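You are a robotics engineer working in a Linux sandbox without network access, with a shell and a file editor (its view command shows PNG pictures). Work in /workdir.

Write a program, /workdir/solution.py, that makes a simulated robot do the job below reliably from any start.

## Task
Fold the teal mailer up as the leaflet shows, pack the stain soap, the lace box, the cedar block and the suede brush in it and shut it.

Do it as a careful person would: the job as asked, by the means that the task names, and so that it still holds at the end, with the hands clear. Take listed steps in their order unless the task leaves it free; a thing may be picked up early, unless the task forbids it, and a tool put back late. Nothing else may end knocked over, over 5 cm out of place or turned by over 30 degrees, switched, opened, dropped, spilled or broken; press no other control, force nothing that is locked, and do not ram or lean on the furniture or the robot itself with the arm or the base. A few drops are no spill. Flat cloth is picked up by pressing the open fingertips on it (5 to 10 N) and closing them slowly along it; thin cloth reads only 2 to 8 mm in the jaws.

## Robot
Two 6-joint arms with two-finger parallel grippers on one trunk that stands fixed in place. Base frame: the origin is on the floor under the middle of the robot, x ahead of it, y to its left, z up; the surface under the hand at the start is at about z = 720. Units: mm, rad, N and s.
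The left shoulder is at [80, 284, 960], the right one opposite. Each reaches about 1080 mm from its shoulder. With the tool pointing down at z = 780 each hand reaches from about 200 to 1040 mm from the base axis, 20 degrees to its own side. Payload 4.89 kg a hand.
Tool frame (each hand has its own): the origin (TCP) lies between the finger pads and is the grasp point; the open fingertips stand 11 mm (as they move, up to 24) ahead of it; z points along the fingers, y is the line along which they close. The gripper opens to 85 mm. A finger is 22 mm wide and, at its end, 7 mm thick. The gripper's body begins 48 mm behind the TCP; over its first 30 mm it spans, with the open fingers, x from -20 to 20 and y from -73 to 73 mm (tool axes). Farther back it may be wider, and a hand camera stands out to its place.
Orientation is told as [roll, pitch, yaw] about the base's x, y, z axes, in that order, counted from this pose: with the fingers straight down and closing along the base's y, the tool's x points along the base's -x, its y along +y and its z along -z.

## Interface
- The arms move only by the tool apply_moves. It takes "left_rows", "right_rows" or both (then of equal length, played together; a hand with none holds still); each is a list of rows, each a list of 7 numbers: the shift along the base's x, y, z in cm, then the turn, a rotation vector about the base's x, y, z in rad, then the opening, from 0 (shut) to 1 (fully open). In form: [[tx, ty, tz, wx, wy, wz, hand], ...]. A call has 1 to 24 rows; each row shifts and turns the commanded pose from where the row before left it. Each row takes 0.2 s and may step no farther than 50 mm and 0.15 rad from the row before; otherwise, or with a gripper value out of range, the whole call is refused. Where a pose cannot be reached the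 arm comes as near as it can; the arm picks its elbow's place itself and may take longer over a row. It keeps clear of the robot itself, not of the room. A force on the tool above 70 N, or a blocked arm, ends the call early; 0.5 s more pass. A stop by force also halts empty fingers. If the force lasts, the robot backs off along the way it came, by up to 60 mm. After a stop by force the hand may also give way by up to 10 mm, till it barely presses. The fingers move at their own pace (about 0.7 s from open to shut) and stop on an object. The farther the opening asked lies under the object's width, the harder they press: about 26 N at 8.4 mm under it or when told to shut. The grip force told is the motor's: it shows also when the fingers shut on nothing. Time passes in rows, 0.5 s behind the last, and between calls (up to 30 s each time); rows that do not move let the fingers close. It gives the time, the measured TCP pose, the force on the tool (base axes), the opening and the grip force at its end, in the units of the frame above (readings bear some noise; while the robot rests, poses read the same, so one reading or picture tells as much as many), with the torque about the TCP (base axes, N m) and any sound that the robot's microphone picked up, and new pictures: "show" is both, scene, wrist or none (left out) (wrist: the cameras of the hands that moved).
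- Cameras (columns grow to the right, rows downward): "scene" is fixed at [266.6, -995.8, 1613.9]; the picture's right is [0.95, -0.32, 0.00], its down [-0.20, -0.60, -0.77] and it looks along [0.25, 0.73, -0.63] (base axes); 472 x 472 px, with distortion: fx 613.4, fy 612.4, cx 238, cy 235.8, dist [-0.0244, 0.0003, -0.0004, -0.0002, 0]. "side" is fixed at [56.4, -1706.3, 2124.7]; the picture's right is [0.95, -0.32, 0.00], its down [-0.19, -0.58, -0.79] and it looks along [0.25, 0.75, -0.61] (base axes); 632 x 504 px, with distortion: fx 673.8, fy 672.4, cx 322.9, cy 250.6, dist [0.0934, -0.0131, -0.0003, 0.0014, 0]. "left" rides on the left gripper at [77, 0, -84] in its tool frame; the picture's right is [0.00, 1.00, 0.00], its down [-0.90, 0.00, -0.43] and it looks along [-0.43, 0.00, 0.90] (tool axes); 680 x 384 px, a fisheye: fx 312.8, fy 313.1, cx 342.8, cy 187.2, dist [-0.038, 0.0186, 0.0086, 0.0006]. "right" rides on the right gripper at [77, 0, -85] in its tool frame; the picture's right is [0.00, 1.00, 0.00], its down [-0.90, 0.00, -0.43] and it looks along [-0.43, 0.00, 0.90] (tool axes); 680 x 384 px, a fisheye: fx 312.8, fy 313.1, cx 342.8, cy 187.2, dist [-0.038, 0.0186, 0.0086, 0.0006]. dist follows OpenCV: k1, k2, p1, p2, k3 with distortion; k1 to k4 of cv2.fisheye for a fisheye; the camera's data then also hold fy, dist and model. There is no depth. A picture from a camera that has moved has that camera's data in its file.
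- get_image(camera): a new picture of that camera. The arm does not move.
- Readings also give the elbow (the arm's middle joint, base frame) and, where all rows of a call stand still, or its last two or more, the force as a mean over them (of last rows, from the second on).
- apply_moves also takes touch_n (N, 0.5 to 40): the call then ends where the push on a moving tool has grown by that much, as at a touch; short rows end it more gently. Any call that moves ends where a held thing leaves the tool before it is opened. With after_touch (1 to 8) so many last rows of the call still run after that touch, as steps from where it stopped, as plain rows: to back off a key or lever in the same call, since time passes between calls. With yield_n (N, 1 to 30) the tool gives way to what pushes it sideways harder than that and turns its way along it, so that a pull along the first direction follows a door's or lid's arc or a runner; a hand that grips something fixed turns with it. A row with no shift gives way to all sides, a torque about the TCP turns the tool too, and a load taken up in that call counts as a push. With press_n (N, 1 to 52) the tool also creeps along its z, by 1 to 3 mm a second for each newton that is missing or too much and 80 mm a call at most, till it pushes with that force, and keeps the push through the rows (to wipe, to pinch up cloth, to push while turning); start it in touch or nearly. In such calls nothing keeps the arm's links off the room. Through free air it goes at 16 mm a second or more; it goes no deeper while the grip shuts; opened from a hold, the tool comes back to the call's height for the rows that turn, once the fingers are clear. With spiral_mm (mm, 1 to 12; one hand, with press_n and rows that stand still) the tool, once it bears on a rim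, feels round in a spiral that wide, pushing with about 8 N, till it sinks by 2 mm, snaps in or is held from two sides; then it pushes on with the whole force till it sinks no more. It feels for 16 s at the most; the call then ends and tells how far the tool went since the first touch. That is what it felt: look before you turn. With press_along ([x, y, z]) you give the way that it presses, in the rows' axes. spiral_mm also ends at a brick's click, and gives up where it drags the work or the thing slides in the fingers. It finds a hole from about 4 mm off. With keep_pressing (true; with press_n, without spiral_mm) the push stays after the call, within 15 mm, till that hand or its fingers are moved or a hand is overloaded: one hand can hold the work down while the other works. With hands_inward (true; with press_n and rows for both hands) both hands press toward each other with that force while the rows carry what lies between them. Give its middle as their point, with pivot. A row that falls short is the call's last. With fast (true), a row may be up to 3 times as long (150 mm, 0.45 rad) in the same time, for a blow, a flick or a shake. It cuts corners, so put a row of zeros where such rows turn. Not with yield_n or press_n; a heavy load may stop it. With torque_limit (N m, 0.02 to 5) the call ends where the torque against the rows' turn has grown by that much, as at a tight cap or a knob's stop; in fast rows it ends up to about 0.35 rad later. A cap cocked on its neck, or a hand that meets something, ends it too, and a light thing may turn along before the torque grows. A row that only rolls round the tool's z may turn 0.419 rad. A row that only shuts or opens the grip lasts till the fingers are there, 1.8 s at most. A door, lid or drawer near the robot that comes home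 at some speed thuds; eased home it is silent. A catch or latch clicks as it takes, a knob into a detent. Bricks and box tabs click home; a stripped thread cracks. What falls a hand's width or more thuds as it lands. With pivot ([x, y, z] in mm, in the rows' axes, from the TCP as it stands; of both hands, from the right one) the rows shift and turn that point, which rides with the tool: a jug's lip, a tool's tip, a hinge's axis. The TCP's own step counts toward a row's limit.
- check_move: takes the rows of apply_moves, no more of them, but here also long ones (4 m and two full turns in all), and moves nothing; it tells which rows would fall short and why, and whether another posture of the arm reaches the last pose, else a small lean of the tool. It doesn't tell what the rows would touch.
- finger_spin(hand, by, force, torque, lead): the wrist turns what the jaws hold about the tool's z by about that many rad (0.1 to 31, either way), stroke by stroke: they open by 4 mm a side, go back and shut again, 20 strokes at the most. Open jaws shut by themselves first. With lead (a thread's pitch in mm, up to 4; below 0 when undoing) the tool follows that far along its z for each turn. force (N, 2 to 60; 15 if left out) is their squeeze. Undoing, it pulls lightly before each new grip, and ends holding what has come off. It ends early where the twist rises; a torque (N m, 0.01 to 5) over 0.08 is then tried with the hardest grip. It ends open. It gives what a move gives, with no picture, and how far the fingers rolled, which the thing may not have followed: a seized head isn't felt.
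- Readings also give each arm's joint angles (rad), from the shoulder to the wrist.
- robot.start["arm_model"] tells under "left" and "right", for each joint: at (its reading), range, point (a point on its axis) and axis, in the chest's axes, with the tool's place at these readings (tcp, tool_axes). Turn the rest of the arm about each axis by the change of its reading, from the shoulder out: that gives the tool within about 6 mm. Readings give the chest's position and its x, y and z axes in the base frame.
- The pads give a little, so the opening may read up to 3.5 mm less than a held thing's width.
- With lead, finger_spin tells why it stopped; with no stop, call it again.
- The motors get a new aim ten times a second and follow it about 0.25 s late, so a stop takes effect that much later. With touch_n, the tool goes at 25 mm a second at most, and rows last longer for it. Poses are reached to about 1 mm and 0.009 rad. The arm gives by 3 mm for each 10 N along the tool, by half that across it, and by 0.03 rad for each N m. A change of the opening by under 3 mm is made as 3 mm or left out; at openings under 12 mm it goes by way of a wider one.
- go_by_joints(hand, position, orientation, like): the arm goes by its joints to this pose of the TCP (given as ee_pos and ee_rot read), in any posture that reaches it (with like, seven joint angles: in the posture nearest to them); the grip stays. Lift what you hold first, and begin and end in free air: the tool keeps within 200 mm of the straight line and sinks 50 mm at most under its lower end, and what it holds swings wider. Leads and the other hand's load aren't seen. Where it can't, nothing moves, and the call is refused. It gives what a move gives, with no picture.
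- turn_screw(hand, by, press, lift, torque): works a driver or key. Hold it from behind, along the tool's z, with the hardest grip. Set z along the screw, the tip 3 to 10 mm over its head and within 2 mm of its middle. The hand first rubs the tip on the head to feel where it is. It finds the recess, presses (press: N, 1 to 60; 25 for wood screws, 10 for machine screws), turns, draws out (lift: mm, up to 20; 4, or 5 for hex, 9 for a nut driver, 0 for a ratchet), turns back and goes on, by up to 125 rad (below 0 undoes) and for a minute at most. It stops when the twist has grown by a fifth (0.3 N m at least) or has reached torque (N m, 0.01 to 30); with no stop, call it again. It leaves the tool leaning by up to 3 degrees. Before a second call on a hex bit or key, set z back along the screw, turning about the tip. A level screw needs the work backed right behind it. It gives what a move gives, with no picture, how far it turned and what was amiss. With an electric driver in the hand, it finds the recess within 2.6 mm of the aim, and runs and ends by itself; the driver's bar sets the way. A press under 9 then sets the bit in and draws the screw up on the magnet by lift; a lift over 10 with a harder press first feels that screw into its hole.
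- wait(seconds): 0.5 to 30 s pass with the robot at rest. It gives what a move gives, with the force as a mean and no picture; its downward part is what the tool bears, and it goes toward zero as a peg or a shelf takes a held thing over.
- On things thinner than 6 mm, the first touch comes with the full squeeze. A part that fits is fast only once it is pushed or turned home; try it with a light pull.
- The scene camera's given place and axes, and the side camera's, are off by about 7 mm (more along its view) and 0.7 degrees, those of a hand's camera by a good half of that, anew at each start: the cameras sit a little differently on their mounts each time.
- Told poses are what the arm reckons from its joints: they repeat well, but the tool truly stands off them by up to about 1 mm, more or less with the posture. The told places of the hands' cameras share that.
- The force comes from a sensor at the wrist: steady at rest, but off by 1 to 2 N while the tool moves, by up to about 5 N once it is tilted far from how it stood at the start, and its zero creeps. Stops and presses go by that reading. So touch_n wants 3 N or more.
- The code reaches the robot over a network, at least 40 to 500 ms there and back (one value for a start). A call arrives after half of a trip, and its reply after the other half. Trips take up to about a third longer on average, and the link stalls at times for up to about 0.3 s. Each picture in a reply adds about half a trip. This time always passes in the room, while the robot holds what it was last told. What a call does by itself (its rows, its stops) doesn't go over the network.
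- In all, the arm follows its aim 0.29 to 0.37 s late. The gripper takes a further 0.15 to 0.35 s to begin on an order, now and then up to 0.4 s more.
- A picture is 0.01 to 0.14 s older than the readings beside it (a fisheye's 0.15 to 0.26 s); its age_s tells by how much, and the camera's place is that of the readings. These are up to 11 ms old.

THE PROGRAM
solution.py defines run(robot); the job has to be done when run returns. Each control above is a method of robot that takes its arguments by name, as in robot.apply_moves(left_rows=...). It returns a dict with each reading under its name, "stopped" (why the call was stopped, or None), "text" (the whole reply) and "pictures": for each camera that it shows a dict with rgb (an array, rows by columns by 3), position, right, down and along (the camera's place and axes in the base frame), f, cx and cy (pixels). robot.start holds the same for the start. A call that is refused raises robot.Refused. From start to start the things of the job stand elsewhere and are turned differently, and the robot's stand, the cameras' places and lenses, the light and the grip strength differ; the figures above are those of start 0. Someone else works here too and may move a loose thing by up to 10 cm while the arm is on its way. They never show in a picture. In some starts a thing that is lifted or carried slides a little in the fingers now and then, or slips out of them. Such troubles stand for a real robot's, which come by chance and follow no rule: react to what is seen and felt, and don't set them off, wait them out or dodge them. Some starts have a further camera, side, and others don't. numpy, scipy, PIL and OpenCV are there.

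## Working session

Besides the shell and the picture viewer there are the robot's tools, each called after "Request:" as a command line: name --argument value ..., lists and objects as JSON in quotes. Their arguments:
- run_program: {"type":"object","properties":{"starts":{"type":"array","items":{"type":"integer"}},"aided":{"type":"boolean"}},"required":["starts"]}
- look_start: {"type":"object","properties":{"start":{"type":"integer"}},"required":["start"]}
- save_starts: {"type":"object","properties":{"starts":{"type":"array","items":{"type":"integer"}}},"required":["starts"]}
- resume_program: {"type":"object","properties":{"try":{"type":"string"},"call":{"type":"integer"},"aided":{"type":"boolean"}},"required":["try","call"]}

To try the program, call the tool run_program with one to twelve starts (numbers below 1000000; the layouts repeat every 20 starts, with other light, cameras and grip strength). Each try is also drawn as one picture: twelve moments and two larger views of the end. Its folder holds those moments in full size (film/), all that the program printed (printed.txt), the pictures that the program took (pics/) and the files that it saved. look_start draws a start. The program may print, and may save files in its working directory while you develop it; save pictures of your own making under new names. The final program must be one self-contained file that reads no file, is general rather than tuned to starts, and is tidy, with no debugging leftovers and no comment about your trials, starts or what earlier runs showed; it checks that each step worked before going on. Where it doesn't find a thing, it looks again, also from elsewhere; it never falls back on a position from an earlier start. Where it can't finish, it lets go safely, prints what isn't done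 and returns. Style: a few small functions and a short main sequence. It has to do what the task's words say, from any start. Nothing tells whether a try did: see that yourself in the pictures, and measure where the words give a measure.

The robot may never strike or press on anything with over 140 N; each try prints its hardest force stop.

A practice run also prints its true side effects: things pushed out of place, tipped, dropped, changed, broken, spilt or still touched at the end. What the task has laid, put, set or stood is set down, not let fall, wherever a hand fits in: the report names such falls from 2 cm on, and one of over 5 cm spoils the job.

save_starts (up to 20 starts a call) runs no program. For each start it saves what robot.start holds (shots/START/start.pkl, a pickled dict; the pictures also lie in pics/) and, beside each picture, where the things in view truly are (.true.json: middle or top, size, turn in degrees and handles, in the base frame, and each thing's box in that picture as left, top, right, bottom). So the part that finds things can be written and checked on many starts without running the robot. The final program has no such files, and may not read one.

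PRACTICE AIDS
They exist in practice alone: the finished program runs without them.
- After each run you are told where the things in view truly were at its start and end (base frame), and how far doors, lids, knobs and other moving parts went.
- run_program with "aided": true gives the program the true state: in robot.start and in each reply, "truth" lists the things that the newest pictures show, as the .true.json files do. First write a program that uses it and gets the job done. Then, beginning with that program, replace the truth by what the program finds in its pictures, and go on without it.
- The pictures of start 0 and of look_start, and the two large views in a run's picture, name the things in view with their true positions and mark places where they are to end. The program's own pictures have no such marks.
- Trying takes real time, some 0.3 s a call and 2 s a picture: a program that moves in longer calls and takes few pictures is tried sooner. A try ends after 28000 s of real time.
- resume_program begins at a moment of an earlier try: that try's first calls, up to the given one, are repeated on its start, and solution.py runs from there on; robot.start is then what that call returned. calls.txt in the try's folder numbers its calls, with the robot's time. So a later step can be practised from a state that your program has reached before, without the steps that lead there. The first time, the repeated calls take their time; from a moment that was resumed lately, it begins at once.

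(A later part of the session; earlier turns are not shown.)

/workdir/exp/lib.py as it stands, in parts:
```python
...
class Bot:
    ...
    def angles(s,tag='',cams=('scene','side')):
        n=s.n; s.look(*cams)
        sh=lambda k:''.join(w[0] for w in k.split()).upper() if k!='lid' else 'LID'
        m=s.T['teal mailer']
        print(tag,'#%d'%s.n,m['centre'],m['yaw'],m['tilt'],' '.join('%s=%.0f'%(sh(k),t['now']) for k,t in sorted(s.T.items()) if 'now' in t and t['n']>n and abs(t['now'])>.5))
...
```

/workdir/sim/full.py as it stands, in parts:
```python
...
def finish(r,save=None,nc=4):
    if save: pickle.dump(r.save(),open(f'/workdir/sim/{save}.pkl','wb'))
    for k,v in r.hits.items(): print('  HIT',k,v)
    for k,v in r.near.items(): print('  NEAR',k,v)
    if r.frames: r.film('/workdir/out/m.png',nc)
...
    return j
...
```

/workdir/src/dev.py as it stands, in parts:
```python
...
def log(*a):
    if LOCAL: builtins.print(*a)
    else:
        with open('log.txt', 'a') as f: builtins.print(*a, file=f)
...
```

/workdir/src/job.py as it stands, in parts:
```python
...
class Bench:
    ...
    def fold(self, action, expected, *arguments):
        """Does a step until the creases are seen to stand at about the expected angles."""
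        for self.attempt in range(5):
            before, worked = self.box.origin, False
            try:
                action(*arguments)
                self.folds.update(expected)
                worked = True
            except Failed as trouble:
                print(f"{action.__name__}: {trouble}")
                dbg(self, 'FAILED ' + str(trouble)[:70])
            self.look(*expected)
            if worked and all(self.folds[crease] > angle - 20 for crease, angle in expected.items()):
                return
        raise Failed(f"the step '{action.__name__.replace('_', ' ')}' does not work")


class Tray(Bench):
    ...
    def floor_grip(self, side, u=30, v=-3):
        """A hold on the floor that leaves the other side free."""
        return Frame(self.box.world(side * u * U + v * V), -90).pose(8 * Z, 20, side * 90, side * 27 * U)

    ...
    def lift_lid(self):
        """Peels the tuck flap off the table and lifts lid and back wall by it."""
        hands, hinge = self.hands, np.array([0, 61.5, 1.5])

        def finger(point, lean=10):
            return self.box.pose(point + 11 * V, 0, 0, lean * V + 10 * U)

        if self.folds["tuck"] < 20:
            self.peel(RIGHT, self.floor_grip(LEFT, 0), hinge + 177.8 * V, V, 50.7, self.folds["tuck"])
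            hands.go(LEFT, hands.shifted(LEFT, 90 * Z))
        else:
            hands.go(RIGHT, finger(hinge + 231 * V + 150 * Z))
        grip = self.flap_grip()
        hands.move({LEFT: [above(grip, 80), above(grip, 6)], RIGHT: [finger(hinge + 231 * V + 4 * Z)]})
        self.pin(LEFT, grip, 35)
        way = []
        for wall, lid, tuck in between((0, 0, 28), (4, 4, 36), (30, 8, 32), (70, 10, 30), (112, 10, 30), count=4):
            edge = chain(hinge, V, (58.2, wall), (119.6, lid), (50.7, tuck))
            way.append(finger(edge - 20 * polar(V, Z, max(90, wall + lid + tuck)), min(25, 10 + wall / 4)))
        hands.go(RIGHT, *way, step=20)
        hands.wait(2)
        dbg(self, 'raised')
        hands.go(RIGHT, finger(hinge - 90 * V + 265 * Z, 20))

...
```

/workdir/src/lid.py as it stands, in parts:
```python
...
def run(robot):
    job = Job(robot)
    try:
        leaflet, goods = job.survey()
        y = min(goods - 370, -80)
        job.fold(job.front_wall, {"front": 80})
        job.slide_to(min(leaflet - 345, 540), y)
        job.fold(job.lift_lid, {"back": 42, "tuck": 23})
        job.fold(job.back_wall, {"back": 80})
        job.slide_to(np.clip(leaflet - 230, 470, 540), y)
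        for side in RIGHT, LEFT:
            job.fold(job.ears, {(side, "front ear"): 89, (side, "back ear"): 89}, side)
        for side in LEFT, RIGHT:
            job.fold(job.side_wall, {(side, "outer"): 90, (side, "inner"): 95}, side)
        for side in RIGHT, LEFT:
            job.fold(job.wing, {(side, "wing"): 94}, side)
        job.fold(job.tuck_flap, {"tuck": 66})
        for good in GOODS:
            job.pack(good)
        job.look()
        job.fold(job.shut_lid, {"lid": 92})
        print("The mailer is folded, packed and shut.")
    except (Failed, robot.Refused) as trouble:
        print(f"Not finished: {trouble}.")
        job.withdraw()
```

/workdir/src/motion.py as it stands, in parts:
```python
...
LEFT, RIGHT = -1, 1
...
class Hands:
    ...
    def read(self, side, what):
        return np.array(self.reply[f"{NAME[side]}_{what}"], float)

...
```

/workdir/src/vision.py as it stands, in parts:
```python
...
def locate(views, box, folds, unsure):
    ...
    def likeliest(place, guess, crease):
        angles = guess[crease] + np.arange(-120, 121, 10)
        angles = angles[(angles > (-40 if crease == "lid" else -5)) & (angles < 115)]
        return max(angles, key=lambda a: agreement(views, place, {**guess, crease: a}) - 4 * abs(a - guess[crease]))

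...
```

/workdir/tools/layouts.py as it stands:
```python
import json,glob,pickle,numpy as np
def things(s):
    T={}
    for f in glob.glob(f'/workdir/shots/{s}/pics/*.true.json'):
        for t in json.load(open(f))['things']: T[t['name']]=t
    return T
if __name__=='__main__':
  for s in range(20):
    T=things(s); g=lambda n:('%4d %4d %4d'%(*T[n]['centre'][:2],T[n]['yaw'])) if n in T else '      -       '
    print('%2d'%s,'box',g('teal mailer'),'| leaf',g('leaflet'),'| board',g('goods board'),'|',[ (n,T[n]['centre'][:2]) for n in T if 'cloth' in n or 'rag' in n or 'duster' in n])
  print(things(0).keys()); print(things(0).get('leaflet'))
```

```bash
    else: s += 'NOT SEEN %s' % FRESH.get(good, {}).get('centre')
    log(s); keep(job, 'good', LAST[0], good=good, centre=LAST[1], half=LAST[2]); FRESH.clear()
def note(r):
    if r['stopped'] and 'as was asked' not in r['stopped']: log('   STOP t=%.0f' % r['time'], r['stopped'][:90])
    for l in r['text'].split('\n'):
        if l and 'joints allow' not in l and 'stops so far' not in l and not re.match(r'(time|left_|right_|chest|stopped|truth|pictures?)', l): log('   NOTE t=%.0f' % r['time'], l[:200])
E
cat > mk <<'E'
#!/bin/bash
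cd /workdir; cat src/motion.py src/vision.py src/job.py src/lid.py src/dev.py ${1:+exp/$1.py} > solution.py; python3 -m py_compile solution.py
E
cat > sim/full.py <<'E'
import sys,pickle,cv2,numpy as np; sys.path.insert(0,'/workdir/sim'); sys.path.insert(0,'/workdir/tools')
from fake import Fake
from layouts import things
def make(lay=0,views={},load=None,**kw):
    G={}
    exec(''.join(open(f'/workdir/src/{n}.py').read() for n in('motion','vision','job','lid','dev')),G); G['LOCAL']=True; G['VIEWS']=views
    T=things(lay); m=T['teal mailer']; SZ={'stain soap':(72,42,18),'lace box':(70,40,17),'cedar block':(70,40,17),'suede brush':(75,30,17)}
    goods={g:((*T[g]['centre'][:2],730),T[g]['yaw'],SZ[g]) for g in SZ}
    COL={'stain soap':(220,205,50),'lace box':(180,40,45),'cedar block':(200,120,85),'suede brush':(30,30,30)}
    r=Fake(pos=m['centre'][:2],yaw=m['yaw'],goods=goods,**kw); r.foot=foot=T['leaflet']['centre'][0]-96
    G['BOARD']=720.
    def get_image(camera):
        p,R=r.pose(camera); c=dict(position=p+R@[77,0,-84],right=R@[0,1,0],down=R@[-.903,0,-.4295],along=R@[-.4295,0,.903],f=312.8,fy=313.1,cx=342.8,cy=187.2,dist=np.array([-.038,.0186,.0086,.0006]))
        c['rgb']=im=np.full((384,680,3),(173,140,102),np.uint8); v=G['View'](c,np.array([2,-2,1,.2,.1,-.2])); t=r.truth(); F={G['KEYS'][G['short'](x['name'])]:x['now'] for x in t if 'now' in x}
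        fill=lambda P,col:cv2.fillPoly(im,[np.round(8*P).astype(np.int32)],col,shift=3)
        fill(v.project(np.array([[foot+25,-150,720],[foot+25,-50,720],[foot+90,-50,720],[foot+90,-150,720]])),(40,150,160))
        for f in v.faces(G['outlines'](G['Frame']([*t[0]['centre'][:2],720],t[0]['yaw']),F)): fill(f,(60,190,205))
        for x in t:
            if x['name'] in COL and F['lid']<60:
                a,b=np.array(G['GOODS'][x['name']][0])/2; fill(v.project(G['Frame'](x['centre'],x['yaw']).world([[a,b,8],[a,-b,8],[-a,-b,8],[-a,b,8]])),COL[x['name']])
        return dict(pictures={camera:c},truth=t)
    r.get_image=get_image
    if load: r.load(pickle.load(open(f'/workdir/sim/{load}.pkl','rb')))
    return G,r
def finish(r,save=None,nc=4):
    if save: pickle.dump(r.save(),open(f'/workdir/sim/{save}.pkl','wb'))
    for k,v in r.hits.items(): print('  HIT',k,v)
    for k,v in r.near.items(): print('  NEAR',k,v)
    if r.frames: r.film('/workdir/out/m.png',nc)
def job(G,r):
    j=G['Job'](r); t=r.truth(); j.box=G['Frame']([*t[0]['centre'][:2],720],t[0]['yaw']); j.folds.update({G['KEYS'][G['short'](x['name'])]:x['now'] for x in t if 'now' in x})
    j.goods={x['name']:G['Frame']([*x['centre'][:2],737],x['yaw']%180-180) for x in t if x['name'] in G['GOODS']}
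    return j
if __name__=='__main__':
    G,r=make(int(sys.argv[1])); f0=G['Bench'].fold
    def fold(s,action,e,*a):
        pickle.dump(r.save(),open('/workdir/sim/st_%s%s.pkl'%(action.__name__,''.join(map(str,a))),'wb')); f0(s,action,e,*a)
    G['Bench'].fold=fold
    try: G['run'](r)
    finally: finish(r)
E
./mk && cd sim && time python3 full.py 0 2>&1 | sed 's/\[ */[/g; s/  */ /g' | cut -c1-170 | tail -70
```

```text
survey#0 t=2 n=485 at [521 -118] -133 err [0.3 -4.3] 0.2 st[3 -3] la[4 -3] ce[4 -3] su[6 -2]
gauged#0 t=5 n=1866 at [517 -115] -133 err [-0.2 0.8] -0.1 cams [0.8 -2. 2.1 0.3 0.2 -0.2] [2.8 -0.1 2.4 0.5 0.1 -0.3] foot 820/?
 pushed low -0.3 t=17 |l [-21 -128 0] F[-2 -17 3] g0 |r [-10 38 7] F[0 2 45] g20 |box [-0.3 1.6] -0.2 
 peeled t=23 |l [-21 -138 36] F[0 0 0] g0 |r [-10 36 7] F[0 4 44] g20 |box [-0.4 -0.2] -0.3 24:25 55:22
 over t=28 |l [-21 -40 32] F[1 -2 4] g0 |r [-10 36 7] F[0 2 44] g20 |box [-0.4 -0.2] -0.3 
look#0 t=43 n=620 at [519 -118] -133 err [-0.3 1.2] -0.0 moved [2 1] FW=78/78
look#0 t=57 n=596 at [474 -207] -90 err [0.5 0.8] -0.1 moved [-1 -1]
 pushed low -0.3 t=71 |l [0 -4 8] F[0 -3 44] g20 |r [0 301 0] F[0 17 4] g0 |box [0.6 0.2] -0.1 
 peeled t=76 |l [0 -4 8] F[0 -10 44] g20 |r [0 308 32] F[0 0 0] g0 |box [0.5 -1.6] -0.2 24:24 55:4
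 raised t=90 |l [-178 0 6] F[0 0 33] g85 |r [0 -40 171] F[0 0 0] g0 |box [0.5 -0.9] -0.2 
look#0 t=95 n=600 at [471 -205] -90 err [0.5 0.7] -0.1 moved [-2 -2] BW=-0/-0 TF=-13/-13
 pushed low -0.3 t=111 |l [0 -3 7] F[1 -2 47] g20 |r [0 274 0] F[2 7 3] g0 |box [0.2 0.4] -0.1 
lift_lid: the fingers missed the panel's edge
 FAILED the fingers missed the panel's edge t=111 |l [0 -3 7] F[1 -2 47] g20 |r [0 274 0] F[2 7 3] g0 |box [0.2 0.4] -0.1 
look#0 t=115 n=612 at [428 -196] -92 err [0.4 0.7] -0.1 moved [-7 -43] BW=-0/-0 TF=-19/-19
 pushed low -0.3 t=131 |l [0 -3 8] F[0 0 44] g20 |r [0 273 0] F[-1 7 3] g0 |box [0.5 0.1] -0.0 
lift_lid: the fingers missed the panel's edge
 FAILED the fingers missed the panel's edge t=131 |l [0 -3 8] F[0 0 44] g20 |r [0 273 0] F[-1 7 3] g0 |box [0.5 0.1] -0.0 
look#0 t=135 n=538 at [381 -187] -94 err [0.3 0.7] -0.1 moved [-7 -48] BW=-0/-0 TF=98/-19
 raised t=151 |l [-178 0 6] F[0 0 33] g85 |r [0 -39 171] F[0 0 0] g0 |box [0.4 0.7] -0.1 
look#0 t=155 n=538 at [381 -185] -94 err [0.4 0.8] -0.1 moved [-1 0] BW=0/-0 TF=102/-18
 raised t=172 |l [-178 0 6] F[0 0 36] g85 |r [0 -40 171] F[0 0 0] g0 |box [0.2 0.8] -0.1 
look#0 t=176 n=535 at [381 -184] -94 err [0.4 0.9] -0.1 moved [-1 0] BW=-0/-0 TF=101/-17
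Not finished: the step 'lift lid' does not work.
real	0m40.308s
user	0m39.961s
sys	0m0.296s
```

```bash
cd /workdir/sim && cat > u1.py <<'E'
from full import *
G,r=make(0,load='st_lift_lid'); j=job(G,r); G['ONLY']=('TF','LID','BW'); h=j.hands
am=r.apply_moves
def one(left_rows=None,right_rows=None,**k):
    if r.tag.startswith('pushed') and right_rows and not left_rows:
        for row in right_rows:
            h.reply=o=am(right_rows=[row],**k); t=r.tag; G['dbg'](j,t)
        return o
    return am(left_rows,right_rows,**k)
r.apply_moves=one
j.lift_lid(); finish(r)
E
python3 u1.py | sed 's/\[ */[/g; s/  */ /g; s/|l.*|r/|r/' | cut -c1-150
```

```text
 pushed low -0.3 t=68 |r [0 301 0] F[1 18 4] g0 |box [-0. -0.3] 0.0 
 pushed low -0.3 t=69 |r [0 302 1] F[0 21 1] g0 |box [-0. 1.] -0.0 
 pushed low -0.3 t=69 |r [0 302 2] F[0 20 1] g0 |box [-0. 0.9] -0.0 TF=1
 pushed low -0.3 t=70 |r [0 302 4] F[1 14 0] g0 |box [-0. 0.7] -0.0 TF=2
 pushed low -0.3 t=71 |r [0 301 6] F[0 19 0] g0 |box [-0.1 0.5] -0.0 LID=1 TF=2
 pushed low -0.3 t=71 |r [0 301 10] F[-1 21 1] g0 |box [-0. 0.4] -0.1 LID=2
 pushed low -0.3 t=72 |r [0 301 12] F[1 22 1] g0 |box [-0.1 0.2] -0.0 LID=3
 pushed low -0.3 t=73 |r [0 300 16] F[1 26 2] g0 |box [-0.1 -0.3] 0.0 LID=5
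 pushed low -0.3 t=74 |r [0 299 18] F[1 26 2] g0 |box [-0.1 -0.5] 0.0 LID=4 TF=8
 pushed low -0.3 t=74 |r [0 296 22] F[0 18 5] g0 |box [-0.1 -0.7] -0.0 TF=25 24:24
 pushed low -0.3 t=75 |r [0 294 26] F[0 18 7] g0 |box [-0.1 -0.7] -0.0 TF=29
 pushed low -0.3 t=76 |r [0 292 29] F[-2 16 7] g0 |box [-0.1 -0.8] -0.0 TF=33
 pushed low -0.3 t=76 |r [0 290 33] F[-1 15 8] g0 |box [-0.1 -0.8] -0.0 TF=38
 pushed low -0.3 t=77 |r [0 287 35] F[1 16 11] g0 |box [-0.1 -0.9] -0.0 TF=42
 pushed low -0.3 t=78 |r [0 285 38] F[2 14 10] g0 |box [-0.1 -0.9] -0.0 TF=46
 pushed low -0.3 t=78 |r [0 281 41] F[0 14 14] g0 |box [-0.1 -1. ] -0.0 TF=51
 pushed low -0.3 t=79 |r [0 289 40] F[0 0 0] g0 |box [-0.1 -0.9] -0.0 TF=22 55:19
 pushed low -0.3 t=80 |r [0 299 36] F[0 0 0] g0 |box [-0.1 -0.9] -0.0 TF=22
 pushed low -0.3 t=81 |r [-1 309 32] F[0 0 0] g0 |box [-0.1 -0.9] -0.0 TF=22
 peeled t=81 |r [-1 309 32] F[0 0 0] g0 |box [-0.1 -0.9] -0.0 TF=22
 raised t=95 |r [0 -40 172] F[0 0 1] g0 |box [0. -1.8] -0.4 BW=110 LID=11 TF=31
```

```bash
cd /workdir && python3 - <<'E'
s=open('src/job.py').read()
s=s.replace("self.floor_grip(LEFT, 0), hinge + 177.8","self.floor_grip(LEFT, 40, 165), hinge + 177.8")
open('src/job.py','w').write(s)
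s=open('src/vision.py').read()
s=s.replace('''        angles = angles[(angles > (-40 if crease == "lid" else -5)) & (angles < 115)]
        return max(angles, key''','''        return max(angles[abs(angles - 40) < 75], key''')
open('src/vision.py','w').write(s)
E
cd sim; time python3 full.py 0 2>&1 | sed 's/\[ */[/g; s/  */ /g; s/|box.*\]//' | cut -c1-150 | tail -n +7 | head -100
```

```text
look#0 t=57 n=596 at [474 -207] -90 err [0.5 0.8] -0.1 moved [-1 -1]
 pushed low -0.3 t=68 |l [-40 164 7] F[-1 -2 44] g20 |r [0 301 0] F[1 17 1] g0  -0.2 
 peeled t=73 |l [-40 165 7] F[-1 -4 44] g20 |r [0 308 32] F[0 0 0] g0  -0.8 24:22 55:17
 raised t=88 |l [-178 0 6] F[0 0 33] g85 |r [0 -39 172] F[0 0 1] g0  -1.2 
look#0 t=92 n=600 at [471 -204] -91 err [0.5 1. ] -0.1 moved [-3 -3] BW=34/34 TF=25/22
 over t=106 |l [-177 1 6] F[0 0 35] g85 |r [20 28 35] F[1 3 5] g0  -0.9 
look#0 t=122 n=566 at [467 -203] -92 err [0.5 0.7] -0.1 moved [-1 -4] BW=74/73
look#0 t=131 n=564 at [539 -208] -90 err [0.5 0.7] -0.1 moved [0 -1]
look#0 t=159 n=592 at [541 -204] -85 err [0.5 1.2] -0.1 moved [-4 3] RFE=90/87 RBE=85/85
look#0 t=188 n=612 at [541 -205] -86 err [0.5 1. ] -0.1 moved [1 0] LFE=88/88 LBE=84/85
 pushed low -0.6 t=199 |l [-221 0 0] F[-11 1 1] g0 |r [30 -3 7] F[2 -2 46] g20  -0.1 
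 peeled t=204 |l [-230 0 36] F[0 0 0] g0 |r [30 -3 7] F[3 -1 46] g20  -0.1 24:17 55:20
 raised t=209 |l [-104 35 88] F[-2 0 2] g55 |r [30 -3 7] F[1 0 45] g20  -0.1 
 roll t=214 |l [-88 33 39] F[29 0 14] g26 |r [29 -3 8] F[-7 0 46] g20  0.2 
 palm t=222 |l [-94 32 13] F[1 -3 37] g15 |r [29 -2 8] F[-4 0 45] g20  0.2 
 NOTE t=223 click, click
 seat t=223 |l [-96 32 13] F[-9 -1 36] g9 |r [29 -3 7] F[-3 0 45] g20  0.1 CLICK
look#0 t=229 n=512 at [541 -207] -85 err [0.8 1.1] -0.2 moved [2 0] LBE=84/90 LOW=89/89 LIW=95/89 RFE=90/85
 pushed low -0.6 t=240 |l [-30 -3 7] F[-2 0 43] g20 |r [222 0 0] F[11 1 2] g0  -0.2 
 peeled t=245 |l [-30 -3 7] F[-3 0 43] g20 |r [230 0 36] F[0 0 0] g0  -0.2 24:17 55:16
 raised t=249 |l [-30 -3 7] F[-2 0 43] g20 |r [104 35 87] F[2 0 2] g55  -0.2 
 roll t=255 |l [-30 -3 7] F[0 0 43] g20 |r [92 33 36] F[-3 0 1] g20  -0.2 
 palm t=259 |l [-29 -3 7] F[0 0 43] g20 |r [94 32 14] F[0 -3 26] g14  -0.2 
 NOTE t=260 click, click
 seat t=260 |l [-29 -3 7] F[0 0 43] g20 |r [96 32 14] F[0 -1 25] g9  -0.1 CLICK
look#0 t=266 n=472 at [541 -204] -85 err [0.7 1.5] -0.1 moved [-2 0] LBE=84/90 ROW=88/89 RWT=85/91 RIW=95/88
 wing t=275 |l [-103 -28 58] F[-3 0 32] g36 |r [56 53 91] F[-1 -4 0] g0  -1.0 
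look#0 t=283 n=460 at [540 -207] -85 err [0.6 1.9] -0.0 moved [3 -1] LBE=84/90 RLW=67/66 RWT=85/90 RIW=95/89
 wing t=293 |l [-104 -28 58] F[-5 0 35] g36 |r [57 53 91] F[-1 -5 1] g0  0.3 
look#0 t=301 n=456 at [543 -208] -84 err [0.6 1.7] 0.0 moved [2 3] LBE=84/90 RLW=76/74 RWT=85/90 RIW=95/89
 wing t=310 |l [-57 53 91] F[1 -4 1] g0 |r [103 -29 59] F[3 0 34] g36  0.4 
look#0 t=318 n=433 at [544 -206] -85 err [0.7 1.4] -0.1 moved [-2 1] LBE=84/90 LLW=64/62 RIW=95/90
 wing t=328 |l [-56 53 91] F[1 -4 1] g0 |r [103 -29 59] F[4 0 31] g36  -0.4 
look#0 t=335 n=467 at [545 -205] -86 err [0.6 2.5] 0.0 moved [-1 1] LBE=84/90 LLW=67/66 RIW=95/90
 wing t=345 |l [-57 53 91] F[0 -5 1] g0 |r [104 -29 59] F[4 1 33] g36  -0.6 
look#0 t=353 n=521 at [549 -203] -87 err [0.6 1.7] -0.1 moved [-2 4] LBE=84/90 LLW=79/79 RIW=95/90
 tuck pinched t=360 |l [0 72 195] F[-3 1 4] g2 |r [103 -28 59] F[3 -1 32] g36  0.3 
look#0 t=374 n=551 at [550 -200] -88 err [0.7 1.8] 0.1 moved [-2 1] TF=62/61 LBE=84/90 RIW=95/90
 stain#0 h=150 mis 3 at [-368 -91] 4 err [-1.1 -0.3] 0 z729
 stain#0 h=70 mis 2 at [-369 -91] 3 err [-1. 0.2] -0 z729
 stain#0 h=45 mis 3 at [-369 -91] 3 err [-0.8 0.4] -0 z729
 surface 720.0 t=383 |l [-369 -91 0] F[0 0 0] g64 |r [166 -76 261] F[0 0 0] g85  0.1 
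 lifted t=385 |l [-369 -91 31] F[0 0 0] g42 |r [166 -76 261] F[0 0 0] g85  0.1 
 slid [-0.5 -0.9 56. ] t=387 |l [-175 -40 46] F[0 0 0] g42 |r [166 -76 261] F[0 0 0] g85  0.1 
 down 1 t=394 |l [42 25 16] F[0 0 0] g42 |r [166 -76 261] F[0 0 0] g85  0.1 
 stain#0 h=0 mis 2 at [41 25] -1 err [-1.4 0.6] -0 z732
 lace #0 h=150 mis 3 at [-377 -16] -2 err [-0.5 0. ] 1 z728
 lace #0 h=70 mis 2 at [-378 -17] -3 err [-0.8 0.6] -0 z728
 lace #0 h=45 mis 2 at [-378 -17] -3 err [-0.9 0.6] -0 z728
 surface 720.0 t=406 |l [-378 -17 0] F[0 0 0] g62 |r [166 -76 261] F[0 0 0] g85  0.1 
 lifted t=408 |l [-378 -17 31] F[0 0 0] g40 |r [166 -76 261] F[0 0 0] g85  0.1 
 slid [0.5 -1. 56. ] t=410 |l [-175 -40 46] F[0 0 0] g40 |r [166 -76 261] F[0 0 0] g85  0.1 
 down 1 t=417 |l [-41 26 15] F[0 0 0] g40 |r [166 -76 261] F[0 0 0] g85  0.1 
 lace #0 h=0 mis 2 at [-40 27] 0 err [-1.4 -0.1] 0 z731
 cedar#0 h=150 mis 3 at [-369 57] 3 err [-0.9 0.4] 0 z728
 cedar#0 h=70 mis 2 at [-369 57] 3 err [-1. 0.7] -0 z728
 cedar#0 h=45 mis 2 at [-369 57] 3 err [-0.8 0.4] 0 z728
 surface 720.0 t=429 |l [-369 57 0] F[0 0 0] g62 |r [166 -76 261] F[0 0 0] g85  0.1 
 lifted t=431 |l [-369 57 31] F[0 0 0] g40 |r [166 -76 261] F[0 0 0] g85  0.1 
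 slid [0.5 -0.6 56. ] t=434 |l [-175 -40 46] F[0 0 0] g40 |r [166 -76 261] F[0 0 0] g85  0.1 
 down 1 t=440 |l [-42 -25 13] F[0 0 0] g40 |r [166 -76 261] F[0 0 0] g85  0.1 
 cedar#0 h=0 mis 2 at [-41 -26] -0 err [-1.1 -0.3] -0 z731
 suede#0 h=150 mis 2 at [-377 131] -3 err [-0.9 0.5] -0 z728
 suede#0 h=70 mis 2 at [-377 131] -3 err [-1. 0.4] -0 z728
 suede#0 h=45 mis 2 at [-377 132] -2 err [-0.5 0.4] 1 z728
 surface 720.0 t=452 |l [-377 132 0] F[0 0 0] g52 |r [166 -76 261] F[0 0 0] g85  0.1 
 lifted t=455 |l [-377 132 27] F[0 0 0] g30 |r [166 -76 261] F[0 0 0] g85  0.1 
 slid [0.5 -0.9 60. ] t=457 |l [-175 -40 45] F[0 0 0] g30 |r [166 -76 261] F[0 0 0] g85  0.1 
 down 1 t=464 |l [40 -22 8] F[0 0 0] g30 |r [166 -76 261] F[0 0 0] g85  0.1 
 suede#0 h=0 mis 2 at [41 -22] -0 err [-0.6 0.4] -0 z731
look#0 t=469 n=555 at [550 -200] -88 err [0.7 1.7] -0.0 moved [0 0] LBE=84/90 LLW=79/74 RLW=76/69 RIW=95/90
 lid 48 t=479 |l [-16 -32 145] F[-5 -2 42] g80 |r [104 -29 57] F[5 1 30] g36  14.3 
 STOP t=484 force
shut_lid: force
 FAILED force t=485 |l [-18 -54 98] F[-1 2 5] g51 |r [103 -28 48] F[1 -1 0] g36  15.0 
look#0 t=487 n=398 at [465 -200] -85 err [0.5 0.7] -0.2 moved [-8 -85] LID=6/5 LBE=84/90 LWT=85/96 LIW=95/83 RLW=76/44 RWT=85/98 RIW=95/81
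 STOP t=490 force
shut_lid: force
 FAILED force t=490 |l [-26 11 289] F[0 0 0] g85 |r [105 -30 88] F[0 -1 3] g36  7.8 
look#0 t=492 n=392 at [462 -205] -77 err [0.7 1. ] -0.1 moved [5 -3] LID=8/7 LBE=84/90 LWT=85/96 LIW=95/83 RLW=76/48 RWT=85/98 RIW=95/81
 STOP t=495 force
shut_lid: force
 FAILED force t=495 |l [-18 11 289] F[0 0 0] g85 |r [105 -30 85] F[0 -1 3] g36  7.6 
look#0 t=497 n=405 at [462 -211] -69 err [0.8 0.9] -0.2 moved [5 -2] LID=8/7 LBE=84/90 LWT=85/96 LIW=95/83 RLW=76/52 RWT=85/98 RIW=95/81
 lid 48 t=507 |l [-15 -33 132] F[-1 1 8] g72 |r [104 -29 57] F[8 1 25] g36  14.8 
 STOP t=511 force
shut_lid: force
 FAILED force t=512 |l [-18 -51 101] F[-5 6 13] g53 |r [104 -29 57] F[10 -6 29] g37  25.0 
look#0 t=515 n=371 at [394 -232] -48 err [0.6 -0.1] -0.3 moved [-30 -64] LID=9/9 LBE=84/90 LWT=85/97 LIW=95/82 RLW=76/40 RWT=85/97 RIW=95/82 DRIFT 3.7
 STOP t=518 force
shut_lid: force
 FAILED force t=518 |l [-32 19 287] F[0 0 0] g85 |r [104 -30 91] F[0 -1 3] g36  5.8 
look#0 t=522 n=377 at [396 -235] -42 err [1.2 -0.4] -0.4 moved [3 -1] LID=10/10 LBE=84/90 LWT=85/97 LIW=95/82 RLW=76/43 RWT=85/98 RIW=95/81
Not finished: the step 'shut lid' does not work.
 HIT ('raised', 'right acoup', 'tuck flap') 5.2
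 HIT ('raised', 'lid', 'right acoup') 1.2
 HIT ('over', 'right front ear', 'right bfol') 0.3
 HIT ('over', 'right back ear', 'right afol') 5.4
 HIT ('over', 'right acoup', 'right front ear') 0.8
 HIT ('over', 'left front ear', 'left afol') 1.3
real	1m52.124s
user	1m48.002s
sys	0m0.362s
```

```bash
cd /workdir && sed -i 's/self.folds\[crease\] > angle - 20/self.folds[crease] > angle - 12/' src/job.py && sed -i 's/{"back": 42, "tuck": 23}/{"back": 36, "tuck": 23}/' src/lid.py && ./mk && cat > lg <<'E'
#!/bin/bash
N=${1:-$(ls /workdir/runs | tail -1 | cut -c1-3)}
for D in /workdir/runs/${N}_start${2:-*}; do echo "== $(basename $D)"; cat $(find $D -name log.txt) | grep -v 'held thing' | grep -E "${G:-.}" | sed 's/\[ */[/g; s/  */ /g; s/\. / /g; s/\.\]/]/g' | cut -c1-${W:-200}; tail -1 $D/printed.txt | cut -c1-200; done
E
```

```text
(no output)
```

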